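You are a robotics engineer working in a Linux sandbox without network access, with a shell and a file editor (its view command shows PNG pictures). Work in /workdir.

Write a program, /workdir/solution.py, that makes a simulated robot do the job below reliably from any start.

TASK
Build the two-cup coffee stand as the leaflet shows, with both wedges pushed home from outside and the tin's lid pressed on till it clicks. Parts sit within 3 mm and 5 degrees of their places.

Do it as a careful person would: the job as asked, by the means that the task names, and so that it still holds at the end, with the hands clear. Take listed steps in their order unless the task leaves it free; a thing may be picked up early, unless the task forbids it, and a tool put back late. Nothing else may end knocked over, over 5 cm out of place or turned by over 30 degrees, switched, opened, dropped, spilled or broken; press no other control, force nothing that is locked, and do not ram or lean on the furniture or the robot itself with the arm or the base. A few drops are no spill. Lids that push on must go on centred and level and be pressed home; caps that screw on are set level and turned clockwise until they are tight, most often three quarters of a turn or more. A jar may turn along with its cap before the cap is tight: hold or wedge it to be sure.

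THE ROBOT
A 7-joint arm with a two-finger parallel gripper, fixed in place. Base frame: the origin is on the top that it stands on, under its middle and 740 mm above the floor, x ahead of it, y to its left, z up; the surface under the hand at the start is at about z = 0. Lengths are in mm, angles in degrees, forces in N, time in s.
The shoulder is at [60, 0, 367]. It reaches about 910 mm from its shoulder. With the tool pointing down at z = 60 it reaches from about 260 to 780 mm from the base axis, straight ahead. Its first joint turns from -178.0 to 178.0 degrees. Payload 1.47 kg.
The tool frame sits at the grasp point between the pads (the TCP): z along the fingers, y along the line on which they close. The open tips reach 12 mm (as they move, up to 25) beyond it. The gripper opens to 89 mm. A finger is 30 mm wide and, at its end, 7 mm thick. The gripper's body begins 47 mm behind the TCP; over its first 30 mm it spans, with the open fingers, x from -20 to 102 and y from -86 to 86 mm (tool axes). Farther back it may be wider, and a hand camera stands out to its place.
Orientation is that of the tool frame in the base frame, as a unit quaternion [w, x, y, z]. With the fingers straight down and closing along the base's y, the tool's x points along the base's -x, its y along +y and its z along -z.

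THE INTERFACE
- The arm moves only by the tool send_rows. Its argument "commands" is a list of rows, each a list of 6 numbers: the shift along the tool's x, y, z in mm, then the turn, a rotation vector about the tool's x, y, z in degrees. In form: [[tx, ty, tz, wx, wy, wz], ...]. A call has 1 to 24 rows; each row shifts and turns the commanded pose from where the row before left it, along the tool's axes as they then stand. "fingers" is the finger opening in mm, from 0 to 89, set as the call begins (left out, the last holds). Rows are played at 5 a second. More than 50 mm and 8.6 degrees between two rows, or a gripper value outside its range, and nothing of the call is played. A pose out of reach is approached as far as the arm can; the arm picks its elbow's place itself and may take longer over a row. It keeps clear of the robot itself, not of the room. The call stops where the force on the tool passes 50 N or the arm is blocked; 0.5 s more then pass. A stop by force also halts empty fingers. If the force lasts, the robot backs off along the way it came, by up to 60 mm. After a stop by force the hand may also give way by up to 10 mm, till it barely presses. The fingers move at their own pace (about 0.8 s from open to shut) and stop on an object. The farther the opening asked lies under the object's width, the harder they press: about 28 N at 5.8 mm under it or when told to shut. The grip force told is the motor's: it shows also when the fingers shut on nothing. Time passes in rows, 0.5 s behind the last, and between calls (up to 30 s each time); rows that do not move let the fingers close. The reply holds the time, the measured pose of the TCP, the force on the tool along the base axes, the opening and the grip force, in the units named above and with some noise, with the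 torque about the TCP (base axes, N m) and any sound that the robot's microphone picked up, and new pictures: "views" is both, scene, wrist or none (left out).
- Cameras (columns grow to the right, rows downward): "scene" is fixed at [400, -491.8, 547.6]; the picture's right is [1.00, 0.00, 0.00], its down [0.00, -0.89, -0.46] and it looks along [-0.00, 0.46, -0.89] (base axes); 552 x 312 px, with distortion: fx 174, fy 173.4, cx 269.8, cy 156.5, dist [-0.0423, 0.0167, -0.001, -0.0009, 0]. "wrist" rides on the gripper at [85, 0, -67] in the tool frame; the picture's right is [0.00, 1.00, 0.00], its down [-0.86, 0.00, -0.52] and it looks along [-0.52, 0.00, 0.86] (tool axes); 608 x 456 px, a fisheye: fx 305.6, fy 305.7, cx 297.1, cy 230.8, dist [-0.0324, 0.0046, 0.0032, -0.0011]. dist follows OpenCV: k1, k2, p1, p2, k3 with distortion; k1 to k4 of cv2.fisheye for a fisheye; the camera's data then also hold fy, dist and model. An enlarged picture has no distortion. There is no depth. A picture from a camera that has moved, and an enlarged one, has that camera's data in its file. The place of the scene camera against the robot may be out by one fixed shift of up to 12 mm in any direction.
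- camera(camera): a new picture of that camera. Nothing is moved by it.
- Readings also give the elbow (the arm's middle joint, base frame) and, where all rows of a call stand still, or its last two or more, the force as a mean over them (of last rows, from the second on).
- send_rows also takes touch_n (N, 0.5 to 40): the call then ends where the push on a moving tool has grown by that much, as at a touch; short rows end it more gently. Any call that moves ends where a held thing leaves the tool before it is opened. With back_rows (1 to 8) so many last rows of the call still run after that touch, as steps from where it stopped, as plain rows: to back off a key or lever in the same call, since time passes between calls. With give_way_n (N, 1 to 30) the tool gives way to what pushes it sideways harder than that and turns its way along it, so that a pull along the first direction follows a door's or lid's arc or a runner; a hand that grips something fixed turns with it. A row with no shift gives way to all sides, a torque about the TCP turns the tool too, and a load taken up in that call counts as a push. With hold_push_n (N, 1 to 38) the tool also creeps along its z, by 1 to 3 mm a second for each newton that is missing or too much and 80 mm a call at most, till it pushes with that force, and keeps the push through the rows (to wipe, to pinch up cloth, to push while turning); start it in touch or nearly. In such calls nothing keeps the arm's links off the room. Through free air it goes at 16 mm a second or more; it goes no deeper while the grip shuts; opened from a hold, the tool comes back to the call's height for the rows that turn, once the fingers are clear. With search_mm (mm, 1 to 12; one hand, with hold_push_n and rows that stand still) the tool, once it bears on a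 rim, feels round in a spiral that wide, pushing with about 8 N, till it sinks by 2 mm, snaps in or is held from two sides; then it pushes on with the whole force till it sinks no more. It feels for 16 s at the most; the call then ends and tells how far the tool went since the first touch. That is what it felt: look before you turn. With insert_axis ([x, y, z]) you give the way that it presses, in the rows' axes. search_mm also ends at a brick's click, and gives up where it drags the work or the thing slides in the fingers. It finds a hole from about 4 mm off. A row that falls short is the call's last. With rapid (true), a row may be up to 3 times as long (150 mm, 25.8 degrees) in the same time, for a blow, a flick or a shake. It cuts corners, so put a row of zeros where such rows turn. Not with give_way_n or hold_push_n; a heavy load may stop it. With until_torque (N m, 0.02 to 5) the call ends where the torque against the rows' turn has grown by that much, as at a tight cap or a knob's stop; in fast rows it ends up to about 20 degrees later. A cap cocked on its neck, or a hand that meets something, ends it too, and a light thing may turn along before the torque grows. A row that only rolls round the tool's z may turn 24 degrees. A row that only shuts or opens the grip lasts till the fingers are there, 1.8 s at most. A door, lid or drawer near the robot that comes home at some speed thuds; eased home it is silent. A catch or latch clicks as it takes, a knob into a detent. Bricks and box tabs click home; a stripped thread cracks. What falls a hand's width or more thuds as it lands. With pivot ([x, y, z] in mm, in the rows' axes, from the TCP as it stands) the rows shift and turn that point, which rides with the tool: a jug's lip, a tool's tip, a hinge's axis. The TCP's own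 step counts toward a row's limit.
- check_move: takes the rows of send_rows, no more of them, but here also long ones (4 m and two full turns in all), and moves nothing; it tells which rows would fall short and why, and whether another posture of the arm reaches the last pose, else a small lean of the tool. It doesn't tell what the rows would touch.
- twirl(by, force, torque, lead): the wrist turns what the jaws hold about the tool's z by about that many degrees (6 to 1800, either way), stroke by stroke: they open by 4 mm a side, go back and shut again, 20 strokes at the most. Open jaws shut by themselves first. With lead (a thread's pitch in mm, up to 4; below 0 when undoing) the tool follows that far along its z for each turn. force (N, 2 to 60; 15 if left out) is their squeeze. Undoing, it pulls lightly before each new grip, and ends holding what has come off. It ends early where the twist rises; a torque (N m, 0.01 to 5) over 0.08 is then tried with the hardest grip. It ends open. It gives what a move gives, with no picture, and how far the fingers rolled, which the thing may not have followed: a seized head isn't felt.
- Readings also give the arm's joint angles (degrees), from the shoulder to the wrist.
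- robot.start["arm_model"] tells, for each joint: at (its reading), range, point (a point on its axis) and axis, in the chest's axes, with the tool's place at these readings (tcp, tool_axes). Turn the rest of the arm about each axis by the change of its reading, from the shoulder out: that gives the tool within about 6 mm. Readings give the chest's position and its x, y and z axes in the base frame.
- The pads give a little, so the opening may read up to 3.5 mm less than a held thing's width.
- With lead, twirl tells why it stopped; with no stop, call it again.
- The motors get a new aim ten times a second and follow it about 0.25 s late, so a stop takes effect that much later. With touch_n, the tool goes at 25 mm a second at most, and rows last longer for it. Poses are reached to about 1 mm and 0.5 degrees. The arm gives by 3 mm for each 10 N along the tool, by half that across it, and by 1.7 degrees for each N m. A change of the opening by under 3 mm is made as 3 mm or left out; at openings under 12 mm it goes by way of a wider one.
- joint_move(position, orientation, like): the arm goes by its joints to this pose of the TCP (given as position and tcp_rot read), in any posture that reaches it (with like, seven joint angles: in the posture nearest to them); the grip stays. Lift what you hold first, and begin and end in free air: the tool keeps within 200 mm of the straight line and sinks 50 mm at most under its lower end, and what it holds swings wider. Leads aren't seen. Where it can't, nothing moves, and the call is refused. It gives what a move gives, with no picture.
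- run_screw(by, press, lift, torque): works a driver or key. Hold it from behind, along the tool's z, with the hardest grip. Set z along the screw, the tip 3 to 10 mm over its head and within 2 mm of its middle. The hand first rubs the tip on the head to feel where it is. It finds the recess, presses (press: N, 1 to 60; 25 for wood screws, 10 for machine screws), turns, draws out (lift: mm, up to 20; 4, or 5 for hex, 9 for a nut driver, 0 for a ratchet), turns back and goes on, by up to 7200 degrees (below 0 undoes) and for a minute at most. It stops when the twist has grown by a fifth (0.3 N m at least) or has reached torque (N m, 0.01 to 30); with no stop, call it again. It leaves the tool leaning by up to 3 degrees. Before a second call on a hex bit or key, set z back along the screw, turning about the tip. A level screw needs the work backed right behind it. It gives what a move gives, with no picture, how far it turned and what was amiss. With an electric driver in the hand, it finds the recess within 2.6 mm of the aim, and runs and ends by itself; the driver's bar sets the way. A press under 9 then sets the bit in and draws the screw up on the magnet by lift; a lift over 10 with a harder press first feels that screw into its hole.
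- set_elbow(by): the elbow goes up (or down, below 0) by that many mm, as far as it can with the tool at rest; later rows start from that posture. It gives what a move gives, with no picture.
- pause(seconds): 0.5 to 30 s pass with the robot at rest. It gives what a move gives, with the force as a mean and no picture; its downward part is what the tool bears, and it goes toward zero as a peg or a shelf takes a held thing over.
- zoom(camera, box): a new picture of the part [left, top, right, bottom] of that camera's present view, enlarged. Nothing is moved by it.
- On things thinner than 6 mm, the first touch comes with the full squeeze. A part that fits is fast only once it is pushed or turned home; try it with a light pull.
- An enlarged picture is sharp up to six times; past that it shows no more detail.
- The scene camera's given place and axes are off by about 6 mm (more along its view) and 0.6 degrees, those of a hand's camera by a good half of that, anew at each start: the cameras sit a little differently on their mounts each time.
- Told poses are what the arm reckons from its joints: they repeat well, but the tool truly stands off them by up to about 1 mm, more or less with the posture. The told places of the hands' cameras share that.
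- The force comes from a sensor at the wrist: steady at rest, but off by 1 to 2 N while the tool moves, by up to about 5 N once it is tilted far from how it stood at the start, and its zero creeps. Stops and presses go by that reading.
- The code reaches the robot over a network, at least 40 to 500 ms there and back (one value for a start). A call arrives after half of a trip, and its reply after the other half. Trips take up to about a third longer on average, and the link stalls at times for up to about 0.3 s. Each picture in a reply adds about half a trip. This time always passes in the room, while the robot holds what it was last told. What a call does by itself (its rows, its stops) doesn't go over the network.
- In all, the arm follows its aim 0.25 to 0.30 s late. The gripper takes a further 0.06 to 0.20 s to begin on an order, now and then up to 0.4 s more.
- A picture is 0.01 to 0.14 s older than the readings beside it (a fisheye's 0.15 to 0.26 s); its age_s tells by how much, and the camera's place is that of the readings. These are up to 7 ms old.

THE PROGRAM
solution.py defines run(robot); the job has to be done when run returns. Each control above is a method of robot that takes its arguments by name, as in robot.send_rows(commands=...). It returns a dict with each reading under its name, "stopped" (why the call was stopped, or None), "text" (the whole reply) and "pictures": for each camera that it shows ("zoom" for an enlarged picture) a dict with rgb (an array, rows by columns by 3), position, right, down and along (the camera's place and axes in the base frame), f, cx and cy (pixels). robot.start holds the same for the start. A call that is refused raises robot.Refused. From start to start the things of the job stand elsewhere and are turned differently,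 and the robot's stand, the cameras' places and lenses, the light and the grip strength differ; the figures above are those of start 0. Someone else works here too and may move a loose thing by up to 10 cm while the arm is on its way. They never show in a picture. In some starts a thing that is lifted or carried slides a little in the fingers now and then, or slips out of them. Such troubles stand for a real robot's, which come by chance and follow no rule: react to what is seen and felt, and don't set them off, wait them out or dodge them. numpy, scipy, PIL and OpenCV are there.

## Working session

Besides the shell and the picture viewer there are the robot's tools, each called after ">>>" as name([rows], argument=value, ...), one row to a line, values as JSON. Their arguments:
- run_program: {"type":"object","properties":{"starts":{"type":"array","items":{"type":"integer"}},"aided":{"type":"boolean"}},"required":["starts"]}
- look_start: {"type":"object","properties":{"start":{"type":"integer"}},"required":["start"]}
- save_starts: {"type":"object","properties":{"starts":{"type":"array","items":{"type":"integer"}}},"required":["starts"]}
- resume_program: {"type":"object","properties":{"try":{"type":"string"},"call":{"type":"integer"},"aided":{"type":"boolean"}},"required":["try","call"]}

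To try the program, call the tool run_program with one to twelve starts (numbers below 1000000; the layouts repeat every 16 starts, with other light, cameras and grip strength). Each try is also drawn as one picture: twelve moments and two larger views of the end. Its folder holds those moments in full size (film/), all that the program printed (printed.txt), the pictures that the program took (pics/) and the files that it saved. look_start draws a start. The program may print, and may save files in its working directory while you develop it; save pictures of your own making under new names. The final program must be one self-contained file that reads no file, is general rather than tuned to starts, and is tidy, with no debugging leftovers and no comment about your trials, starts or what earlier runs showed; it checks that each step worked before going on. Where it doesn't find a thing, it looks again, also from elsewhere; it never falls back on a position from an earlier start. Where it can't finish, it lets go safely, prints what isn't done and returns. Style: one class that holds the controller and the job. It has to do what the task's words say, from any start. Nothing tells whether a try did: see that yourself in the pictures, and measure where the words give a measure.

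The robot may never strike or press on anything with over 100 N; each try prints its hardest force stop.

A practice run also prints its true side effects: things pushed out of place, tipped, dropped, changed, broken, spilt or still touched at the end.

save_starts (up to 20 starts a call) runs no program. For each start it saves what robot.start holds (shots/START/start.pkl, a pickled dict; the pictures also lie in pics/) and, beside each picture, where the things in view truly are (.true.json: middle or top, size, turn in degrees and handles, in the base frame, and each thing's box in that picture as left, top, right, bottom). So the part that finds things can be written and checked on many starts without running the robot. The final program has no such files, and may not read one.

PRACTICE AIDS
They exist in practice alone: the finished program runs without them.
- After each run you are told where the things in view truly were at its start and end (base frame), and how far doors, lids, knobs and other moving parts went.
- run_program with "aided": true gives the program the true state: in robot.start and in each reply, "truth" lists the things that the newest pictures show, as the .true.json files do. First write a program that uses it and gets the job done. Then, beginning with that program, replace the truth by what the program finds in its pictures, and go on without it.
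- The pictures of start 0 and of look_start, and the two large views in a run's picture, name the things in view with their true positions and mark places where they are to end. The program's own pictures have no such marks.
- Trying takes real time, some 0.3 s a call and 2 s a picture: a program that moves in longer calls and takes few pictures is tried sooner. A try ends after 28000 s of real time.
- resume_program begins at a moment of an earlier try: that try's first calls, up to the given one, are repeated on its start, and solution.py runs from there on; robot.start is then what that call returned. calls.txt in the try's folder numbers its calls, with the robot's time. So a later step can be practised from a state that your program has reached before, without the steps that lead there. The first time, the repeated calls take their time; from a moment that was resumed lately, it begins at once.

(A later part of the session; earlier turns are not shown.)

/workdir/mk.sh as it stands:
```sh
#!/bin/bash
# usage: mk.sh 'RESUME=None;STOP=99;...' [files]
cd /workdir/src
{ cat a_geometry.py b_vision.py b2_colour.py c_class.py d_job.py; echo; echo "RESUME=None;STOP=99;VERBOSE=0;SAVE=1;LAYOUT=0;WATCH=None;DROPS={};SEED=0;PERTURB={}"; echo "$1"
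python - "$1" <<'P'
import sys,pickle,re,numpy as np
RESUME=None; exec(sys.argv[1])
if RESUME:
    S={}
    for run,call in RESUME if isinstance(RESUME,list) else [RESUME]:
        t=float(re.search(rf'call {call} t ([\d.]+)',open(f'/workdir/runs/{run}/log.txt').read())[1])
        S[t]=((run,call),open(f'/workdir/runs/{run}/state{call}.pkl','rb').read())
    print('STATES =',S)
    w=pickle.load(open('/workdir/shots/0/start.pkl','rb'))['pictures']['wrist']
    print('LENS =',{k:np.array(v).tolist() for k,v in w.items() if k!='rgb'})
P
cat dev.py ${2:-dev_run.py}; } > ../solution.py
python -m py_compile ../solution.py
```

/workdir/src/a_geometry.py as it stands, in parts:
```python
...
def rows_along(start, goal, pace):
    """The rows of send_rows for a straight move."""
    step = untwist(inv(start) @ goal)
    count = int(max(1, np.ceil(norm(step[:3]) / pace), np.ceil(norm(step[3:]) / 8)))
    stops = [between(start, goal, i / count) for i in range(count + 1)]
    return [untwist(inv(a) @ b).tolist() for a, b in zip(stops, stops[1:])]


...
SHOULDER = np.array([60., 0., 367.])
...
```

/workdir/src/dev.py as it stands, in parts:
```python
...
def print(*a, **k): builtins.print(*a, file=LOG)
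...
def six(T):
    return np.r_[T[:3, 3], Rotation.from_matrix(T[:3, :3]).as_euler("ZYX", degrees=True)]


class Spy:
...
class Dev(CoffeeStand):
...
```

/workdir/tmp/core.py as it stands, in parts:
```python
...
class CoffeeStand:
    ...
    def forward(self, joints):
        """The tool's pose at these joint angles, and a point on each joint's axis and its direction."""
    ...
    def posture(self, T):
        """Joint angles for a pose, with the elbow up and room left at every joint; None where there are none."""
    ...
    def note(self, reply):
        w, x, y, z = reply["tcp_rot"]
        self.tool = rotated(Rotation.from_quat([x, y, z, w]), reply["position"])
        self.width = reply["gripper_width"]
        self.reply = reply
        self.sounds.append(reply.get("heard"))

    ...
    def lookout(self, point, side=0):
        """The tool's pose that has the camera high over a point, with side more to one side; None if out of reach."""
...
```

>>> run_program(starts=[60,61,62,63,64,65,66,67,68,69,70,71])

```text
start 60: the program ran to its end; ended at 1566 s after 929 calls; force stops 0; side effects: none; picture: runs/064_start60/film.png
truly, at the start (base frame, mm): drip dish middle [322.0, -479.0, 8.0], turned -87.0 degrees; enamel cup middle [193.0, -511.0, 29.0], turned -76.0 degrees; stand upright middle [440.0, 195.0, 116.0], turned -90.0 degrees; locking wedge middle [117.0, -148.0, 12.0], turned -112.0 degrees; brass collar middle [104.0, -691.0, 11.0], turned -70.0 degrees; flannel coffee sock middle [433.0, -542.0, 72.0], turned -90.0 degrees; drip dish middle [295.0, -574.0, 8.0], turned -100.0 degrees; enamel cup middle [148.0, -596.0, 29.0], turned -89.0 degrees; stand upright middle [440.0, 130.0, 116.0], turned -90.0 degrees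; locking wedge middle [183.0, -200.0, 12.0], turned 107.0 degrees; brass collar middle [251.0, -705.0, 11.0], turned -112.0 degrees; flannel coffee sock middle [433.0, -628.0, 72.0], turned -90.0 degrees; name rail middle [375.0, 95.0, 36.0], turned -90.0 degrees; stand top board middle [219.0, 123.0, 7.0], turned -108.0 degrees; painted crest middle [445.0, 55.0, 42.0], turned -90.0 degrees; wooden coffee scoop middle [448.0, -17.0, 62.0], turned -90.0 degrees
truly, at the end (base frame, mm): stand upright middle [337.0, -115.0, 120.0], turned -90.0 degrees; locking wedge middle [329.0, -115.0, 215.0], turned -90.0 degrees; brass collar middle [297.0, -261.0, 200.0], turned -36.0 degrees; flannel coffee sock middle [270.0, -171.0, 173.0], turned -90.0 degrees; drip dish middle [298.0, -260.0, 32.0], turned -98.0 degrees; enamel cup middle [284.0, -261.0, 57.0], turned -91.0 degrees; stand upright middle [337.0, -315.0, 120.0], turned -91.0 degrees; locking wedge middle [328.0, -314.0, 215.0], turned 89.0 degrees; brass collar middle [297.0, -171.0, 200.0], turned -58.0 degrees; flannel coffee sock middle [270.0, -261.0, 173.0], turned -90.0 degrees; stand top board middle [313.0, -215.0, 195.0], turned -90.0 degrees; painted crest middle [352.0, -215.0, 220.0], turned -90.0 degrees; wooden coffee scoop middle [358.0, -376.0, 66.0], turned -90.0 degrees; small coffee tin middle [292.0, -377.0, 51.0], turned -92.0 degrees; coffee tin lid middle [292.0, -377.0, 90.0], turned 4.0 degrees; coffee stand base middle [315.0, -250.0, 14.0], turned -90.0 degrees
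Trying again, since the cup slipped out of the fingers.
Trying again, since the tin does not go home.

start 61: the program ran to its end; ended at 1276 s after 765 calls; force stops 0; side effects: none; picture: runs/064_start61/film.png
truly, at the start (base frame, mm): drip dish middle [320.0, -499.0, 8.0], turned -95.0 degrees; enamel cup middle [223.0, -473.0, 29.0], turned -101.0 degrees; stand upright middle [440.0, 195.0, 116.0], turned -90.0 degrees; locking wedge middle [177.0, -135.0, 12.0], turned -83.0 degrees; brass collar middle [109.0, -639.0, 11.0], turned -112.0 degrees; flannel coffee sock middle [434.0, -542.0, 72.0], turned -90.0 degrees; drip dish middle [290.0, -591.0, 8.0], turned -95.0 degrees; enamel cup middle [108.0, -494.0, 29.0], turned -117.0 degrees; stand upright middle [440.0, 130.0, 116.0], turned -90.0 degrees; locking wedge middle [146.0, -215.0, 12.0], turned 93.0 degrees; brass collar middle [204.0, -707.0, 11.0], turned -73.0 degrees; flannel coffee sock middle [434.0, -628.0, 72.0], turned -90.0 degrees; name rail middle [375.0, 95.0, 36.0], turned -90.0 degrees; stand top board middle [216.0, 112.0, 7.0], turned -98.0 degrees; painted crest middle [445.0, 55.0, 42.0], turned -90.0 degrees; wooden coffee scoop middle [448.0, -17.0, 62.0], turned -90.0 degrees
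truly, at the end (base frame, mm): stand upright middle [337.0, -115.0, 120.0], turned -90.0 degrees; locking wedge middle [328.0, -314.0, 215.0], turned 90.0 degrees; brass collar middle [298.0, -170.0, 200.0], turned -83.0 degrees; flannel coffee sock middle [271.0, -170.0, 173.0], turned -90.0 degrees; drip dish middle [298.0, -260.0, 32.0], turned -95.0 degrees; enamel cup middle [286.0, -261.0, 57.0], turned -90.0 degrees; stand upright middle [337.0, -315.0, 120.0], turned -90.0 degrees; locking wedge middle [328.0, -115.0, 215.0], turned -90.0 degrees; brass collar middle [297.0, -260.0, 200.0], turned -43.0 degrees; flannel coffee sock middle [270.0, -261.0, 173.0], turned -91.0 degrees; name rail middle [353.0, -215.0, 164.0], turned -90.0 degrees; stand top board middle [313.0, -215.0, 195.0], turned -90.0 degrees; painted crest middle [352.0, -215.0, 220.0], turned -90.0 degrees; wooden coffee scoop middle [358.0, -376.0, 66.0], turned -90.0 degrees; small coffee tin middle [291.0, -377.0, 51.0], turned -126.0 degrees; coffee tin lid middle [291.0, -377.0, 90.0], turned -69.0 degrees

start 62: the program ran to its end; ended at 1356 s after 861 calls; force stops 1, the hardest at 50 N; side effects: none; picture: runs/064_start62/film.png
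truly, at the start (base frame, mm): drip dish middle [206.0, -501.0, 8.0], turned -121.0 degrees; enamel cup middle [88.0, -468.0, 29.0], turned -108.0 degrees; stand upright middle [440.0, 195.0, 116.0], turned -90.0 degrees; locking wedge middle [157.0, -159.0, 12.0], turned -91.0 degrees; brass collar middle [188.0, -711.0, 11.0], turned -89.0 degrees; flannel coffee sock middle [433.0, -542.0, 72.0], turned -90.0 degrees; drip dish middle [312.0, -501.0, 8.0], turned -80.0 degrees; enamel cup middle [144.0, -608.0, 29.0], turned -91.0 degrees; stand upright middle [440.0, 130.0, 116.0], turned -90.0 degrees; locking wedge middle [199.0, -165.0, 12.0], turned 60.0 degrees; brass collar middle [337.0, -733.0, 11.0], turned -82.0 degrees; flannel coffee sock middle [433.0, -628.0, 72.0], turned -90.0 degrees; name rail middle [375.0, 95.0, 36.0], turned -90.0 degrees; stand top board middle [221.0, 117.0, 7.0], turned -79.0 degrees; painted crest middle [445.0, 55.0, 42.0], turned -90.0 degrees; wooden coffee scoop middle [448.0, -17.0, 62.0], turned -90.0 degrees
truly, at the end (base frame, mm): drip dish middle [298.0, -261.0, 32.0], turned -122.0 degrees; stand upright middle [337.0, -115.0, 120.0], turned -90.0 degrees; locking wedge middle [328.0, -115.0, 215.0], turned -90.0 degrees; brass collar middle [297.0, -171.0, 200.0], turned -30.0 degrees; flannel coffee sock middle [270.0, -171.0, 173.0], turned -90.0 degrees; enamel cup middle [286.0, -261.0, 57.0], turned -89.0 degrees; stand upright middle [337.0, -315.0, 120.0], turned -90.0 degrees; locking wedge middle [328.0, -314.0, 215.0], turned 90.0 degrees; brass collar middle [298.0, -260.0, 200.0], turned -51.0 degrees; flannel coffee sock middle [270.0, -261.0, 173.0], turned -90.0 degrees; stand top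 board middle [313.0, -215.0, 195.0], turned -90.0 degrees; painted crest middle [351.0, -215.0, 220.0], turned -90.0 degrees; wooden coffee scoop middle [359.0, -376.0, 66.0], turned -90.0 degrees; small coffee tin middle [292.0, -377.0, 51.0], turned -80.0 degrees; coffee tin lid middle [292.0, -377.0, 90.0], turned -38.0 degrees; coffee stand base middle [315.0, -250.0, 14.0], turned -90.0 degrees

start 63: the program ran to its end; ended at 1384 s after 895 calls; force stops 0; side effects: none; picture: runs/064_start63/film.png
truly, at the start (base frame, mm): drip dish middle [321.0, -486.0, 8.0], turned -90.0 degrees; enamel cup middle [79.0, -367.0, 29.0], turned -65.0 degrees; stand upright middle [440.0, 195.0, 116.0], turned -90.0 degrees; locking wedge middle [173.0, -106.0, 12.0], turned -83.0 degrees; brass collar middle [187.0, -724.0, 11.0], turned -121.0 degrees; flannel coffee sock middle [433.0, -542.0, 72.0], turned -90.0 degrees; drip dish middle [322.0, -579.0, 8.0], turned -86.0 degrees; enamel cup middle [94.0, -577.0, 29.0], turned -83.0 degrees; stand upright middle [440.0, 130.0, 116.0], turned -90.0 degrees; locking wedge middle [177.0, -214.0, 12.0], turned 86.0 degrees; brass collar middle [216.0, -617.0, 11.0], turned -63.0 degrees; flannel coffee sock middle [433.0, -628.0, 72.0], turned -90.0 degrees; name rail middle [375.0, 95.0, 36.0], turned -90.0 degrees; stand top board middle [207.0, 125.0, 7.0], turned -88.0 degrees; painted crest middle [445.0, 55.0, 42.0], turned -90.0 degrees; wooden coffee scoop middle [448.0, -17.0, 62.0], turned -90.0 degrees
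truly, at the end (base frame, mm): drip dish middle [298.0, -170.0, 32.0], turned -92.0 degrees; enamel cup middle [286.0, -170.0, 57.0], turned -90.0 degrees; stand upright middle [337.0, -115.0, 120.0], turned -90.0 degrees; locking wedge middle [328.0, -116.0, 215.0], turned -90.0 degrees; brass collar middle [297.0, -261.0, 200.0], turned -158.0 degrees; flannel coffee sock middle [270.0, -170.0, 173.0], turned -90.0 degrees; drip dish middle [297.0, -260.0, 32.0], turned 4.0 degrees; enamel cup middle [285.0, -260.0, 57.0], turned -90.0 degrees; stand upright middle [337.0, -315.0, 120.0], turned -90.0 degrees; locking wedge middle [328.0, -314.0, 215.0], turned 90.0 degrees; brass collar middle [298.0, -170.0, 200.0], turned -62.0 degrees; flannel coffee sock middle [270.0, -261.0, 173.0], turned -90.0 degrees; name rail middle [353.0, -215.0, 164.0], turned -90.0 degrees; stand top board middle [313.0, -215.0, 195.0], turned -90.0 degrees; painted crest middle [351.0, -216.0, 220.0], turned -90.0 degrees; wooden coffee scoop middle [360.0, -376.0, 66.0], turned -90.0 degrees

start 64: the program ran to its end; ended at 1242 s after 814 calls; force stops 0; side effects: none; picture: runs/064_start64/film.png
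truly, at the start (base frame, mm): drip dish middle [319.0, -499.0, 8.0], turned -92.0 degrees; enamel cup middle [89.0, -437.0, 29.0], turned -98.0 degrees; stand upright middle [440.0, 195.0, 116.0], turned -90.0 degrees; locking wedge middle [166.0, -117.0, 12.0], turned -71.0 degrees; brass collar middle [174.0, -677.0, 11.0], turned -53.0 degrees; flannel coffee sock middle [433.0, -542.0, 72.0], turned -90.0 degrees; drip dish middle [320.0, -595.0, 8.0], turned -90.0 degrees; enamel cup middle [221.0, -531.0, 29.0], turned -107.0 degrees; stand upright middle [440.0, 130.0, 116.0], turned -90.0 degrees; locking wedge middle [204.0, -253.0, 12.0], turned 97.0 degrees; brass collar middle [359.0, -718.0, 11.0], turned -63.0 degrees; flannel coffee sock middle [433.0, -628.0, 72.0], turned -90.0 degrees; name rail middle [375.0, 95.0, 36.0], turned -90.0 degrees; stand top board middle [226.0, 75.0, 7.0], turned -103.0 degrees; painted crest middle [445.0, 55.0, 42.0], turned -90.0 degrees; wooden coffee scoop middle [448.0, -17.0, 62.0], turned -90.0 degrees
truly, at the end (base frame, mm): drip dish middle [298.0, -169.0, 32.0], turned -34.0 degrees; enamel cup middle [287.0, -170.0, 57.0], turned -90.0 degrees; stand upright middle [337.0, -115.0, 120.0], turned -90.0 degrees; locking wedge middle [328.0, -115.0, 215.0], turned -90.0 degrees; brass collar middle [298.0, -170.0, 200.0], turned 93.0 degrees; flannel coffee sock middle [271.0, -170.0, 173.0], turned -90.0 degrees; drip dish middle [297.0, -260.0, 32.0], turned -91.0 degrees; enamel cup middle [285.0, -260.0, 57.0], turned -90.0 degrees; stand upright middle [337.0, -315.0, 120.0], turned -90.0 degrees; locking wedge middle [328.0, -314.0, 215.0], turned 90.0 degrees; brass collar middle [298.0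, -259.0, 200.0], turned 56.0 degrees; flannel coffee sock middle [270.0, -259.0, 173.0], turned -90.0 degrees; name rail middle [353.0, -215.0, 164.0], turned -90.0 degrees; stand top board middle [313.0, -215.0, 195.0], turned -90.0 degrees; painted crest middle [351.0, -215.0, 220.0], turned -90.0 degrees; wooden coffee scoop middle [358.0, -376.0, 66.0], turned -90.0 degrees

start 65: the program ran to its end; ended at 1257 s after 819 calls; force stops 0; side effects: none; picture: runs/064_start65/film.png
truly, at the start (base frame, mm): drip dish middle [321.0, -502.0, 8.0], turned -84.0 degrees; enamel cup middle [95.0, -457.0, 29.0], turned -95.0 degrees; stand upright middle [440.0, 195.0, 116.0], turned -90.0 degrees; locking wedge middle [150.0, -154.0, 12.0], turned -82.0 degrees; brass collar middle [113.0, -679.0, 11.0], turned -62.0 degrees; flannel coffee sock middle [433.0, -542.0, 72.0], turned -90.0 degrees; drip dish middle [324.0, -641.0, 8.0], turned -82.0 degrees; enamel cup middle [222.0, -508.0, 29.0], turned -97.0 degrees; stand upright middle [440.0, 130.0, 116.0], turned -90.0 degrees; locking wedge middle [196.0, -317.0, 12.0], turned 74.0 degrees; brass collar middle [225.0, -610.0, 11.0], turned -79.0 degrees; flannel coffee sock middle [433.0, -628.0, 72.0], turned -90.0 degrees; name rail middle [375.0, 95.0, 36.0], turned -90.0 degrees; stand top board middle [200.0, 83.0, 7.0], turned -81.0 degrees; painted crest middle [445.0, 55.0, 42.0], turned -90.0 degrees; wooden coffee scoop middle [448.0, -17.0, 62.0], turned -90.0 degrees
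truly, at the end (base frame, mm): drip dish middle [297.0, -170.0, 32.0], turned -26.0 degrees; enamel cup middle [287.0, -170.0, 57.0], turned -90.0 degrees; stand upright middle [337.0, -115.0, 120.0], turned -90.0 degrees; locking wedge middle [328.0, -116.0, 215.0], turned -90.0 degrees; brass collar middle [298.0, -261.0, 200.0], turned -30.0 degrees; flannel coffee sock middle [271.0, -170.0, 173.0], turned -90.0 degrees; drip dish middle [297.0, -261.0, 32.0], turned 129.0 degrees; enamel cup middle [286.0, -261.0, 57.0], turned -90.0 degrees; stand upright middle [337.0, -315.0, 120.0], turned -90.0 degrees; locking wedge middle [328.0, -314.0, 215.0], turned 90.0 degrees; brass collar middle [298.0, -171.0, 200.0], turned 10.0 degrees; flannel coffee sock middle [270.0, -260.0, 173.0], turned -90.0 degrees; name rail middle [354.0, -215.0, 164.0], turned -90.0 degrees; stand top board middle [313.0, -215.0, 195.0], turned -90.0 degrees; painted crest middle [352.0, -215.0, 220.0], turned -90.0 degrees; wooden coffee scoop middle [358.0, -376.0, 66.0], turned -90.0 degrees

start 66: the program ran to its end; ended at 1359 s after 843 calls; force stops 0; side effects: none; picture: runs/064_start66/film.png
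truly, at the start (base frame, mm): drip dish middle [293.0, -504.0, 8.0], turned -81.0 degrees; enamel cup middle [82.0, -439.0, 29.0], turned -86.0 degrees; stand upright middle [440.0, 195.0, 116.0], turned -90.0 degrees; locking wedge middle [88.0, -182.0, 12.0], turned -57.0 degrees; brass collar middle [157.0, -723.0, 11.0], turned -81.0 degrees; flannel coffee sock middle [433.0, -542.0, 72.0], turned -90.0 degrees; drip dish middle [300.0, -629.0, 8.0], turned -81.0 degrees; enamel cup middle [141.0, -593.0, 29.0], turned -113.0 degrees; stand upright middle [440.0, 130.0, 116.0], turned -90.0 degrees; locking wedge middle [200.0, -306.0, 12.0], turned 86.0 degrees; brass collar middle [270.0, -722.0, 11.0], turned -87.0 degrees; flannel coffee sock middle [433.0, -628.0, 72.0], turned -90.0 degrees; name rail middle [375.0, 95.0, 36.0], turned -90.0 degrees; stand top board middle [206.0, 70.0, 7.0], turned -92.0 degrees; painted crest middle [445.0, 55.0, 42.0], turned -90.0 degrees; wooden coffee scoop middle [448.0, -17.0, 62.0], turned -90.0 degrees
truly, at the end (base frame, mm): drip dish middle [298.0, -170.0, 32.0], turned -80.0 degrees; enamel cup middle [286.0, -171.0, 57.0], turned -89.0 degrees; stand upright middle [337.0, -115.0, 120.0], turned -90.0 degrees; locking wedge middle [328.0, -314.0, 215.0], turned 90.0 degrees; brass collar middle [298.0, -261.0, 200.0], turned 38.0 degrees; flannel coffee sock middle [271.0, -171.0, 173.0], turned -90.0 degrees; drip dish middle [297.0, -261.0, 32.0], turned -79.0 degrees; enamel cup middle [286.0, -261.0, 57.0], turned -90.0 degrees; stand upright middle [337.0, -315.0, 120.0], turned -90.0 degrees; locking wedge middle [329.0, -116.0, 214.0], turned -90.0 degrees; brass collar middle [298.0, -171.0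, 200.0], turned 60.0 degrees; flannel coffee sock middle [271.0, -261.0, 173.0], turned -90.0 degrees; name rail middle [354.0, -215.0, 164.0], turned -90.0 degrees; stand top board middle [313.0, -216.0, 195.0], turned -90.0 degrees; painted crest middle [352.0, -216.0, 220.0], turned -90.0 degrees; wooden coffee scoop middle [358.0, -376.0, 66.0], turned -90.0 degrees

start 67: the program ran to its end; ended at 1299 s after 885 calls; force stops 0; side effects: none; picture: runs/064_start67/film.png
truly, at the start (base frame, mm): drip dish middle [300.0, -479.0, 8.0], turned -98.0 degrees; enamel cup middle [88.0, -462.0, 29.0], turned -67.0 degrees; stand upright middle [440.0, 195.0, 116.0], turned -90.0 degrees; locking wedge middle [123.0, -173.0, 12.0], turned -68.0 degrees; brass collar middle [233.0, -695.0, 11.0], turned -86.0 degrees; flannel coffee sock middle [433.0, -542.0, 72.0], turned -90.0 degrees; drip dish middle [251.0, -589.0, 8.0], turned -106.0 degrees; enamel cup middle [121.0, -567.0, 29.0], turned -98.0 degrees; stand upright middle [440.0, 130.0, 116.0], turned -90.0 degrees; locking wedge middle [186.0, -195.0, 12.0], turned 61.0 degrees; brass collar middle [375.0, -719.0, 11.0], turned -104.0 degrees; flannel coffee sock middle [433.0, -628.0, 72.0], turned -90.0 degrees; name rail middle [375.0, 95.0, 36.0], turned -90.0 degrees; stand top board middle [234.0, 112.0, 7.0], turned -105.0 degrees; painted crest middle [445.0, 55.0, 42.0], turned -90.0 degrees; wooden coffee scoop middle [448.0, -17.0, 62.0], turned -90.0 degrees
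truly, at the end (base frame, mm): drip dish middle [298.0, -170.0, 32.0], turned -98.0 degrees; enamel cup middle [286.0, -171.0, 57.0], turned -91.0 degrees; stand upright middle [337.0, -115.0, 120.0], turned -90.0 degrees; locking wedge middle [328.0, -116.0, 215.0], turned -90.0 degrees; brass collar middle [298.0, -169.0, 200.0], turned 61.0 degrees; flannel coffee sock middle [271.0, -169.0, 173.0], turned -90.0 degrees; drip dish middle [298.0, -260.0, 32.0], turned -112.0 degrees; enamel cup middle [285.0, -261.0, 57.0], turned -90.0 degrees; stand upright middle [337.0, -315.0, 120.0], turned -90.0 degrees; locking wedge middle [328.0, -314.0, 215.0], turned 90.0 degrees; brass collar middle [298.0, -260.0, 200.0], turned 15.0 degrees; flannel coffee sock middle [272.0, -261.0, 173.0], turned -90.0 degrees; stand top board middle [313.0, -215.0, 195.0], turned -90.0 degrees; painted crest middle [351.0, -215.0, 220.0], turned -90.0 degrees; wooden coffee scoop middle [358.0, -376.0, 66.0], turned -90.0 degrees; small coffee tin middle [292.0, -377.0, 51.0], turned -95.0 degrees

start 68: the program ran to its end; ended at 1250 s after 834 calls; force stops 0; side effects: none; picture: runs/064_start68/film.png
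truly, at the start (base frame, mm): drip dish middle [292.0, -509.0, 8.0], turned -89.0 degrees; enamel cup middle [161.0, -476.0, 29.0], turned -110.0 degrees; stand upright middle [440.0, 195.0, 116.0], turned -90.0 degrees; locking wedge middle [131.0, -173.0, 12.0], turned -73.0 degrees; brass collar middle [214.0, -725.0, 11.0], turned -113.0 degrees; flannel coffee sock middle [433.0, -542.0, 72.0], turned -90.0 degrees; drip dish middle [307.0, -600.0, 8.0], turned -97.0 degrees; enamel cup middle [180.0, -594.0, 29.0], turned -81.0 degrees; stand upright middle [440.0, 130.0, 116.0], turned -90.0 degrees; locking wedge middle [183.0, -182.0, 12.0], turned 108.0 degrees; brass collar middle [312.0, -721.0, 11.0], turned -102.0 degrees; flannel coffee sock middle [433.0, -628.0, 72.0], turned -90.0 degrees; name rail middle [375.0, 95.0, 36.0], turned -90.0 degrees; stand top board middle [241.0, 97.0, 7.0], turned -86.0 degrees; painted crest middle [445.0, 55.0, 42.0], turned -90.0 degrees; wooden coffee scoop middle [448.0, -17.0, 62.0], turned -90.0 degrees
truly, at the end (base frame, mm): drip dish middle [298.0, -170.0, 32.0], turned -91.0 degrees; enamel cup middle [286.0, -170.0, 57.0], turned -90.0 degrees; stand upright middle [337.0, -115.0, 120.0], turned -90.0 degrees; locking wedge middle [328.0, -116.0, 215.0], turned -90.0 degrees; brass collar middle [298.0, -261.0, 200.0], turned 7.0 degrees; flannel coffee sock middle [271.0, -169.0, 173.0], turned -90.0 degrees; drip dish middle [297.0, -260.0, 32.0], turned -98.0 degrees; enamel cup middle [286.0, -260.0, 57.0], turned -90.0 degrees; stand upright middle [337.0, -315.0, 120.0], turned -90.0 degrees; locking wedge middle [328.0, -314.0, 215.0], turned 90.0 degrees; brass collar middle [299.0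, -171.0, 200.0], turned 15.0 degrees; flannel coffee sock middle [271.0, -261.0, 173.0], turned -90.0 degrees; name rail middle [353.0, -215.0, 164.0], turned -90.0 degrees; stand top board middle [313.0, -215.0, 195.0], turned -90.0 degrees; painted crest middle [352.0, -215.0, 220.0], turned -90.0 degrees; wooden coffee scoop middle [358.0, -376.0, 66.0], turned -90.0 degrees

start 69: the program ran to its end; ended at 1313 s after 884 calls; force stops 0; side effects: none; picture: runs/064_start69/film.png
truly, at the start (base frame, mm): drip dish middle [314.0, -381.0, 8.0], turned -102.0 degrees; enamel cup middle [172.0, -382.0, 29.0], turned -75.0 degrees; stand upright middle [440.0, 295.0, 116.0], turned -90.0 degrees; locking wedge middle [181.0, -31.0, 12.0], turned -86.0 degrees; brass collar middle [229.0, -626.0, 11.0], turned -103.0 degrees; flannel coffee sock middle [434.0, -442.0, 72.0], turned -90.0 degrees; drip dish middle [279.0, -478.0, 8.0], turned -88.0 degrees; enamel cup middle [129.0, -475.0, 29.0], turned -102.0 degrees; stand upright middle [440.0, 230.0, 116.0], turned -90.0 degrees; locking wedge middle [219.0, -174.0, 12.0], turned 89.0 degrees; brass collar middle [330.0, -613.0, 11.0], turned -111.0 degrees; flannel coffee sock middle [434.0, -528.0, 72.0], turned -90.0 degrees; name rail middle [375.0, 195.0, 36.0], turned -90.0 degrees; stand top board middle [217.0, 198.0, 7.0], turned -115.0 degrees; painted crest middle [445.0, 155.0, 42.0], turned -90.0 degrees; wooden coffee scoop middle [448.0, 83.0, 62.0], turned -90.0 degrees
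truly, at the end (base frame, mm): drip dish middle [297.0, -70.0, 32.0], turned -71.0 degrees; enamel cup middle [286.0, -70.0, 57.0], turned -90.0 degrees; stand upright middle [337.0, -15.0, 120.0], turned -90.0 degrees; locking wedge middle [328.0, -214.0, 215.0], turned 90.0 degrees; brass collar middle [298.0, -160.0, 200.0], turned -105.0 degrees; flannel coffee sock middle [270.0, -69.0, 173.0], turned -90.0 degrees; drip dish middle [296.0, -161.0, 32.0], turned -89.0 degrees; enamel cup middle [285.0, -161.0, 57.0], turned -89.0 degrees; stand upright middle [337.0, -215.0, 120.0], turned -90.0 degrees; locking wedge middle [328.0, -16.0, 215.0], turned -90.0 degrees; brass collar middle [298.0, -70.0, 200.0], turned -20.0 degrees; flannel coffee sock middle [270.0, -160.0, 173.0], turned -90.0 degrees; name rail middle [353.0, -115.0, 164.0], turned -90.0 degrees; stand top board middle [313.0, -115.0, 195.0], turned -90.0 degrees; painted crest middle [351.0, -115.0, 220.0], turned -90.0 degrees; wooden coffee scoop middle [358.0, -276.0, 66.0], turned -90.0 degrees
Trying again, since the board has turned in the fingers.
Trying again, since the board slipped out of the fingers.

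start 70: the program ran to its end; ended at 1303 s after 823 calls; force stops 0; side effects: none; picture: runs/064_start70/film.png
truly, at the start (base frame, mm): drip dish middle [288.0, -476.0, 8.0], turned -95.0 degrees; enamel cup middle [179.0, -472.0, 29.0], turned -117.0 degrees; stand upright middle [440.0, 195.0, 116.0], turned -90.0 degrees; locking wedge middle [212.0, -118.0, 12.0], turned -92.0 degrees; brass collar middle [221.0, -719.0, 11.0], turned -117.0 degrees; flannel coffee sock middle [433.0, -542.0, 72.0], turned -90.0 degrees; drip dish middle [266.0, -607.0, 8.0], turned -76.0 degrees; enamel cup middle [163.0, -602.0, 29.0], turned -73.0 degrees; stand upright middle [440.0, 130.0, 116.0], turned -90.0 degrees; locking wedge middle [136.0, -248.0, 12.0], turned 98.0 degrees; brass collar middle [311.0, -712.0, 11.0], turned -81.0 degrees; flannel coffee sock middle [433.0, -628.0, 72.0], turned -90.0 degrees; name rail middle [375.0, 95.0, 36.0], turned -90.0 degrees; stand top board middle [217.0, 67.0, 7.0], turned -84.0 degrees; painted crest middle [445.0, 55.0, 42.0], turned -90.0 degrees; wooden coffee scoop middle [448.0, -17.0, 62.0], turned -90.0 degrees
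truly, at the end (base frame, mm): stand upright middle [337.0, -115.0, 120.0], turned -90.0 degrees; locking wedge middle [328.0, -314.0, 215.0], turned 90.0 degrees; brass collar middle [298.0, -261.0, 200.0], turned 11.0 degrees; flannel coffee sock middle [272.0, -170.0, 173.0], turned -90.0 degrees; drip dish middle [298.0, -261.0, 32.0], turned -75.0 degrees; enamel cup middle [286.0, -261.0, 57.0], turned -90.0 degrees; stand upright middle [337.0, -315.0, 120.0], turned -90.0 degrees; locking wedge middle [328.0, -116.0, 215.0], turned -90.0 degrees; brass collar middle [298.0, -171.0, 200.0], turned 45.0 degrees; flannel coffee sock middle [271.0, -260.0, 173.0], turned -90.0 degrees; name rail middle [353.0, -215.0, 164.0], turned -90.0 degrees; stand top board middle [313.0, -215.0, 195.0], turned -90.0 degrees; painted crest middle [352.0, -215.0, 220.0], turned -90.0 degrees; wooden coffee scoop middle [357.0, -377.0, 66.0], turned -90.0 degrees; small coffee tin middle [291.0, -376.0, 51.0], turned -96.0 degrees; coffee tin lid middle [291.0, -376.0, 90.0], turned -119.0 degrees

start 71: the program ran to its end; ended at 288 s after 259 calls; force stops 0; side effects: none; picture: runs/064_start71/film.png
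truly, at the start (base frame, mm): drip dish middle [317.0, -505.0, 8.0], turned -87.0 degrees; enamel cup middle [171.0, -470.0, 29.0], turned -78.0 degrees; stand upright middle [440.0, 195.0, 116.0], turned -90.0 degrees; locking wedge middle [158.0, -212.0, 12.0], turned -89.0 degrees; brass collar middle [226.0, -627.0, 11.0], turned -115.0 degrees; flannel coffee sock middle [433.0, -542.0, 72.0], turned -90.0 degrees; drip dish middle [322.0, -629.0, 8.0], turned -82.0 degrees; enamel cup middle [122.0, -613.0, 29.0], turned -84.0 degrees; stand upright middle [440.0, 130.0, 116.0], turned -90.0 degrees; locking wedge middle [188.0, -171.0, 12.0], turned 90.0 degrees; brass collar middle [309.0, -738.0, 11.0], turned -63.0 degrees; flannel coffee sock middle [433.0, -628.0, 72.0], turned -90.0 degrees; name rail middle [375.0, 95.0, 36.0], turned -90.0 degrees; stand top board middle [220.0, 80.0, 7.0], turned -107.0 degrees; painted crest middle [445.0, 55.0, 42.0], turned -90.0 degrees; wooden coffee scoop middle [448.0, -17.0, 62.0], turned -90.0 degrees
truly, at the end (base frame, mm): drip dish middle [297.0, -171.0, 32.0], turned -95.0 degrees; enamel cup middle [171.0, -470.0, 29.0], turned -78.0 degrees; stand upright middle [440.0, 195.0, 116.0], turned -90.0 degrees; locking wedge middle [85.0, -186.0, 12.0], turned -75.0 degrees; brass collar middle [226.0, -627.0, 11.0], turned -115.0 degrees; flannel coffee sock middle [433.0, -542.0, 72.0], turned -90.0 degrees; drip dish middle [297.0, -260.0, 32.0], turned -85.0 degrees; enamel cup middle [122.0, -613.0, 29.0], turned -84.0 degrees; stand upright middle [440.0, 130.0, 116.0], turned -90.0 degrees; locking wedge middle [280.0, -499.0, 12.0], turned 60.0 degrees; brass collar middle [309.0, -738.0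, 11.0], turned -63.0 degrees; flannel coffee sock middle [433.0, -628.0, 72.0], turned -90.0 degrees; name rail middle [375.0, 95.0, 36.0], turned -90.0 degrees; stand top board middle [220.0, 80.0, 7.0], turned -107.0 degrees; painted crest middle [445.0, 55.0, 42.0], turned -90.0 degrees; wooden coffee scoop middle [448.0, -17.0, 62.0], turned -90.0 degrees
Trying again, since the arm finds no way: it found no way there; nothing moved.
Trying again, since the arm finds no way: it found no way there; nothing moved.
Trying again, since the arm finds no way: it found no way there; nothing moved.
Trying again, since the arm finds no way: it found no way there; nothing moved.
Trying again, since the arm finds no way: it found no way there; nothing moved.
Not done, since the arm finds no way: it found no way there; nothing moved. Still to put in: cup, cup, tin, scoop, lid, upright, upright, rail, board, wedge, wedge, crest, collar, collar, sock, sock.
The hand stays where it is, since a move ended early: out of reach.
```

```bash
cd /workdir; cat runs/064_start71/printed.txt | cut -c1-200; sed -n '150,260p' runs/064_start71/calls.txt | cut -c1-200; head -3 runs/064_start62/calls.txt
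```

```text
Trying again, since the arm finds no way: it found no way there; nothing moved.
Trying again, since the arm finds no way: it found no way there; nothing moved.
Trying again, since the arm finds no way: it found no way there; nothing moved.
Trying again, since the arm finds no way: it found no way there; nothing moved.
Trying again, since the arm finds no way: it found no way there; nothing moved.
Not done, since the arm finds no way: it found no way there; nothing moved. Still to put in: cup, cup, tin, scoop, lid, upright, upright, rail, board, wedge, wedge, crest, collar, collar, sock, sock.
The hand stays where it is, since a move ended early: out of reach.
150 214.6 s zoom
151 218.2 s send_rows
152 219.8 s send_rows
153 221.8 s send_rows
154 224.0 s send_rows
155 225.0 s send_rows
156 226.5 s send_rows
157 227.7 s send_rows
158 229.8 s send_rows
159 231.4 s send_rows
160 232.6 s send_rows
161 235.1 s joint_move
162 236.3 s send_rows
163 236.3 s zoom
164 236.8 s check_move
165 240.0 s send_rows
166 241.8 s send_rows
167 241.8 s zoom
168 242.9 s send_rows
169 243.9 s send_rows
170 245.1 s send_rows
171 246.4 s send_rows
172 248.3 s joint_move
173 248.4 s zoom
174 248.6 s check_move
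175 248.7 s check_move
176 248.8 s check_move
177 250.2 s send_rows
178 250.3 s check_move
179 251.7 s send_rows
180 251.8 s check_move
181 251.9 s check_move
182 252.7 s send_rows
183 254.0 s joint_move
184 254.1 s zoom
185 256.4 s joint_move
186 256.5 s zoom
187 256.6 s check_move
188 256.8 s check_move
189 256.9 s check_move
190 258.3 s send_rows
191 258.4 s check_move
192 259.2 s send_rows
193 260.5 s joint_move
194 260.6 s zoom
195 262.8 s joint_move
196 262.8 s zoom
197 263.0 s check_move
198 263.1 s check_move
199 263.2 s check_move
200 264.6 s send_rows
201 264.7 s check_move
202 265.6 s send_rows
203 266.7 s joint_move
204 266.8 s zoom
205 269.1 s joint_move
206 269.1 s zoom
207 269.2 s check_move
208 269.4 s check_move
209 271.1 s send_rows
210 271.3 s check_move
211 271.4 s check_move
212 272.2 s send_rows
213 273.4 s joint_move
214 273.4 s zoom
215 275.6 s joint_move
216 275.6 s zoom
217 275.8 s check_move
218 275.9 s check_move
219 277.7 s send_rows
220 277.9 s check_move
221 278.0 s check_move
222 278.8 s send_rows
223 280.7 s joint_move
224 280.8 s zoom
225 283.8 s joint_move
226 283.9 s zoom
227 284.0 s check_move
228 284.1 s check_move
229 286.1 s send_rows
230 286.2 s check_move
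231 286.4 s check_move
232 287.1 s send_rows
233 288.1 s send_rows
1 1.1 s send_rows
2 2.4 s send_rows
3 6.0 s joint_move
```

View /workdir/runs/064_start71/film.png

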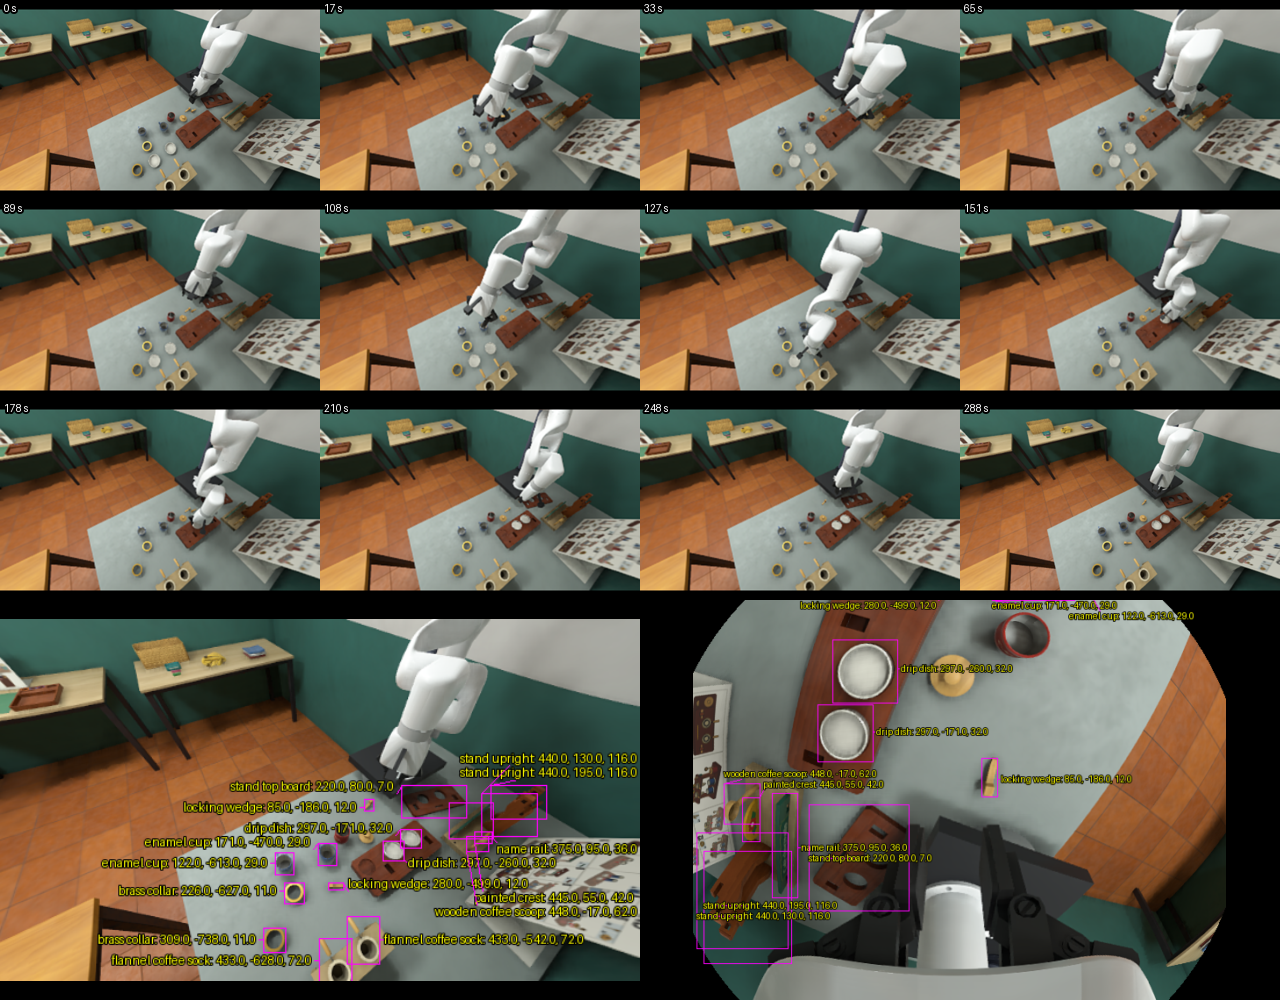

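```bash
cd /workdir && cat > src/dev_x6.py <<'E'


def run(robot):
    spy = Spy(robot)
    d = Dev(spy)
    np.set_printoptions(precision=0)
    def ask(T):
        rows = rows_along(d.aim, T, 150)
        return d.robot.r.check_move(commands=rows)["text"].replace("\n", " ")
    for p in [(158, -212), (85, -186), (200, -100), (120, -280), (210, 80), (60, -260)]:
        for side in (0, 40, -40, 70, -70, 100, -100, 150, -150):
            T = d.lookout(np.r_[p, 12.], side)
            if T is None: print(p, side, None); continue
            q = d.posture(T); pts = d.forward(q)[1]
            x, y, z, w = Rotation.from_matrix(T[:3, :3]).as_quat()
            text = ask(T)
            try:
                d.note(robot.joint_move(position=T[:3, 3].tolist(), orientation=[w, x, y, z], like=q.tolist())); r = "ok"; d.aim = T
            except robot.Refused as e: r = "REFUSED " + str(e)
            print(p, side, six(T), q, round(norm((pts[5] - SHOULDER)[:2])), round(norm(T[:2, 3])), r, np.array(d.reply["joint angles"]), "" if r == "ok" else text[-330:])
E
./mk.sh 'SAVE=0' dev_x6.py; grep -n '"robot"' -A3 src/a_geometry.py
```

```text
294:    "robot": solid([box(-142, 150, -142, 232, 62, 112), lathe((70, 112), (70, 430), sides=16) + [60, 0, 0]], step=8),
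295-    "leaflet and wall": solid([prism([(130, -12), (250, 310), (330, 310), (330, -12)], 225) - [0, 80, 0],
296-                               box(315, 330, -1100, 400, -12, 800)], step=20),
297-}
```

>>> run_program(starts=[71], aided=true)

```text
start 71: the program ran to its end; ended at 80 s after 108 calls; force stops 0; side effects: none; picture: runs/065_start71/film.png
truly, at the start (base frame, mm): drip dish middle [317.0, -505.0, 8.0], turned -87.0 degrees; enamel cup middle [171.0, -470.0, 29.0], turned -78.0 degrees; stand upright middle [440.0, 195.0, 116.0], turned -90.0 degrees; locking wedge middle [158.0, -212.0, 12.0], turned -89.0 degrees; brass collar middle [226.0, -627.0, 11.0], turned -115.0 degrees; flannel coffee sock middle [433.0, -542.0, 72.0], turned -90.0 degrees; drip dish middle [322.0, -629.0, 8.0], turned -82.0 degrees; enamel cup middle [122.0, -613.0, 29.0], turned -84.0 degrees; stand upright middle [440.0, 130.0, 116.0], turned -90.0 degrees; locking wedge middle [188.0, -171.0, 12.0], turned 90.0 degrees; brass collar middle [309.0, -738.0, 11.0], turned -63.0 degrees; flannel coffee sock middle [433.0, -628.0, 72.0], turned -90.0 degrees; name rail middle [375.0, 95.0, 36.0], turned -90.0 degrees; stand top board middle [220.0, 80.0, 7.0], turned -107.0 degrees; painted crest middle [445.0, 55.0, 42.0], turned -90.0 degrees; wooden coffee scoop middle [448.0, -17.0, 62.0], turned -90.0 degrees
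truly, at the end (base frame, mm): drip dish middle [317.0, -505.0, 8.0], turned -87.0 degrees; enamel cup middle [171.0, -470.0, 29.0], turned -78.0 degrees; stand upright middle [440.0, 195.0, 116.0], turned -90.0 degrees; locking wedge middle [158.0, -212.0, 12.0], turned -89.0 degrees; brass collar middle [226.0, -627.0, 11.0], turned -115.0 degrees; flannel coffee sock middle [433.0, -542.0, 72.0], turned -90.0 degrees; drip dish middle [322.0, -629.0, 8.0], turned -82.0 degrees; enamel cup middle [122.0, -613.0, 29.0], turned -84.0 degrees; stand upright middle [440.0, 130.0, 116.0], turned -90.0 degrees; locking wedge middle [188.0, -171.0, 12.0], turned 90.0 degrees; brass collar middle [309.0, -738.0, 11.0], turned -63.0 degrees; flannel coffee sock middle [433.0, -628.0, 72.0], turned -90.0 degrees; name rail middle [375.0, 95.0, 36.0], turned -90.0 degrees; stand top board middle [220.0, 80.0, 7.0], turned -107.0 degrees; painted crest middle [445.0, 55.0, 42.0], turned -90.0 degrees; wooden coffee scoop middle [448.0, -17.0, 62.0], turned -90.0 degrees
```

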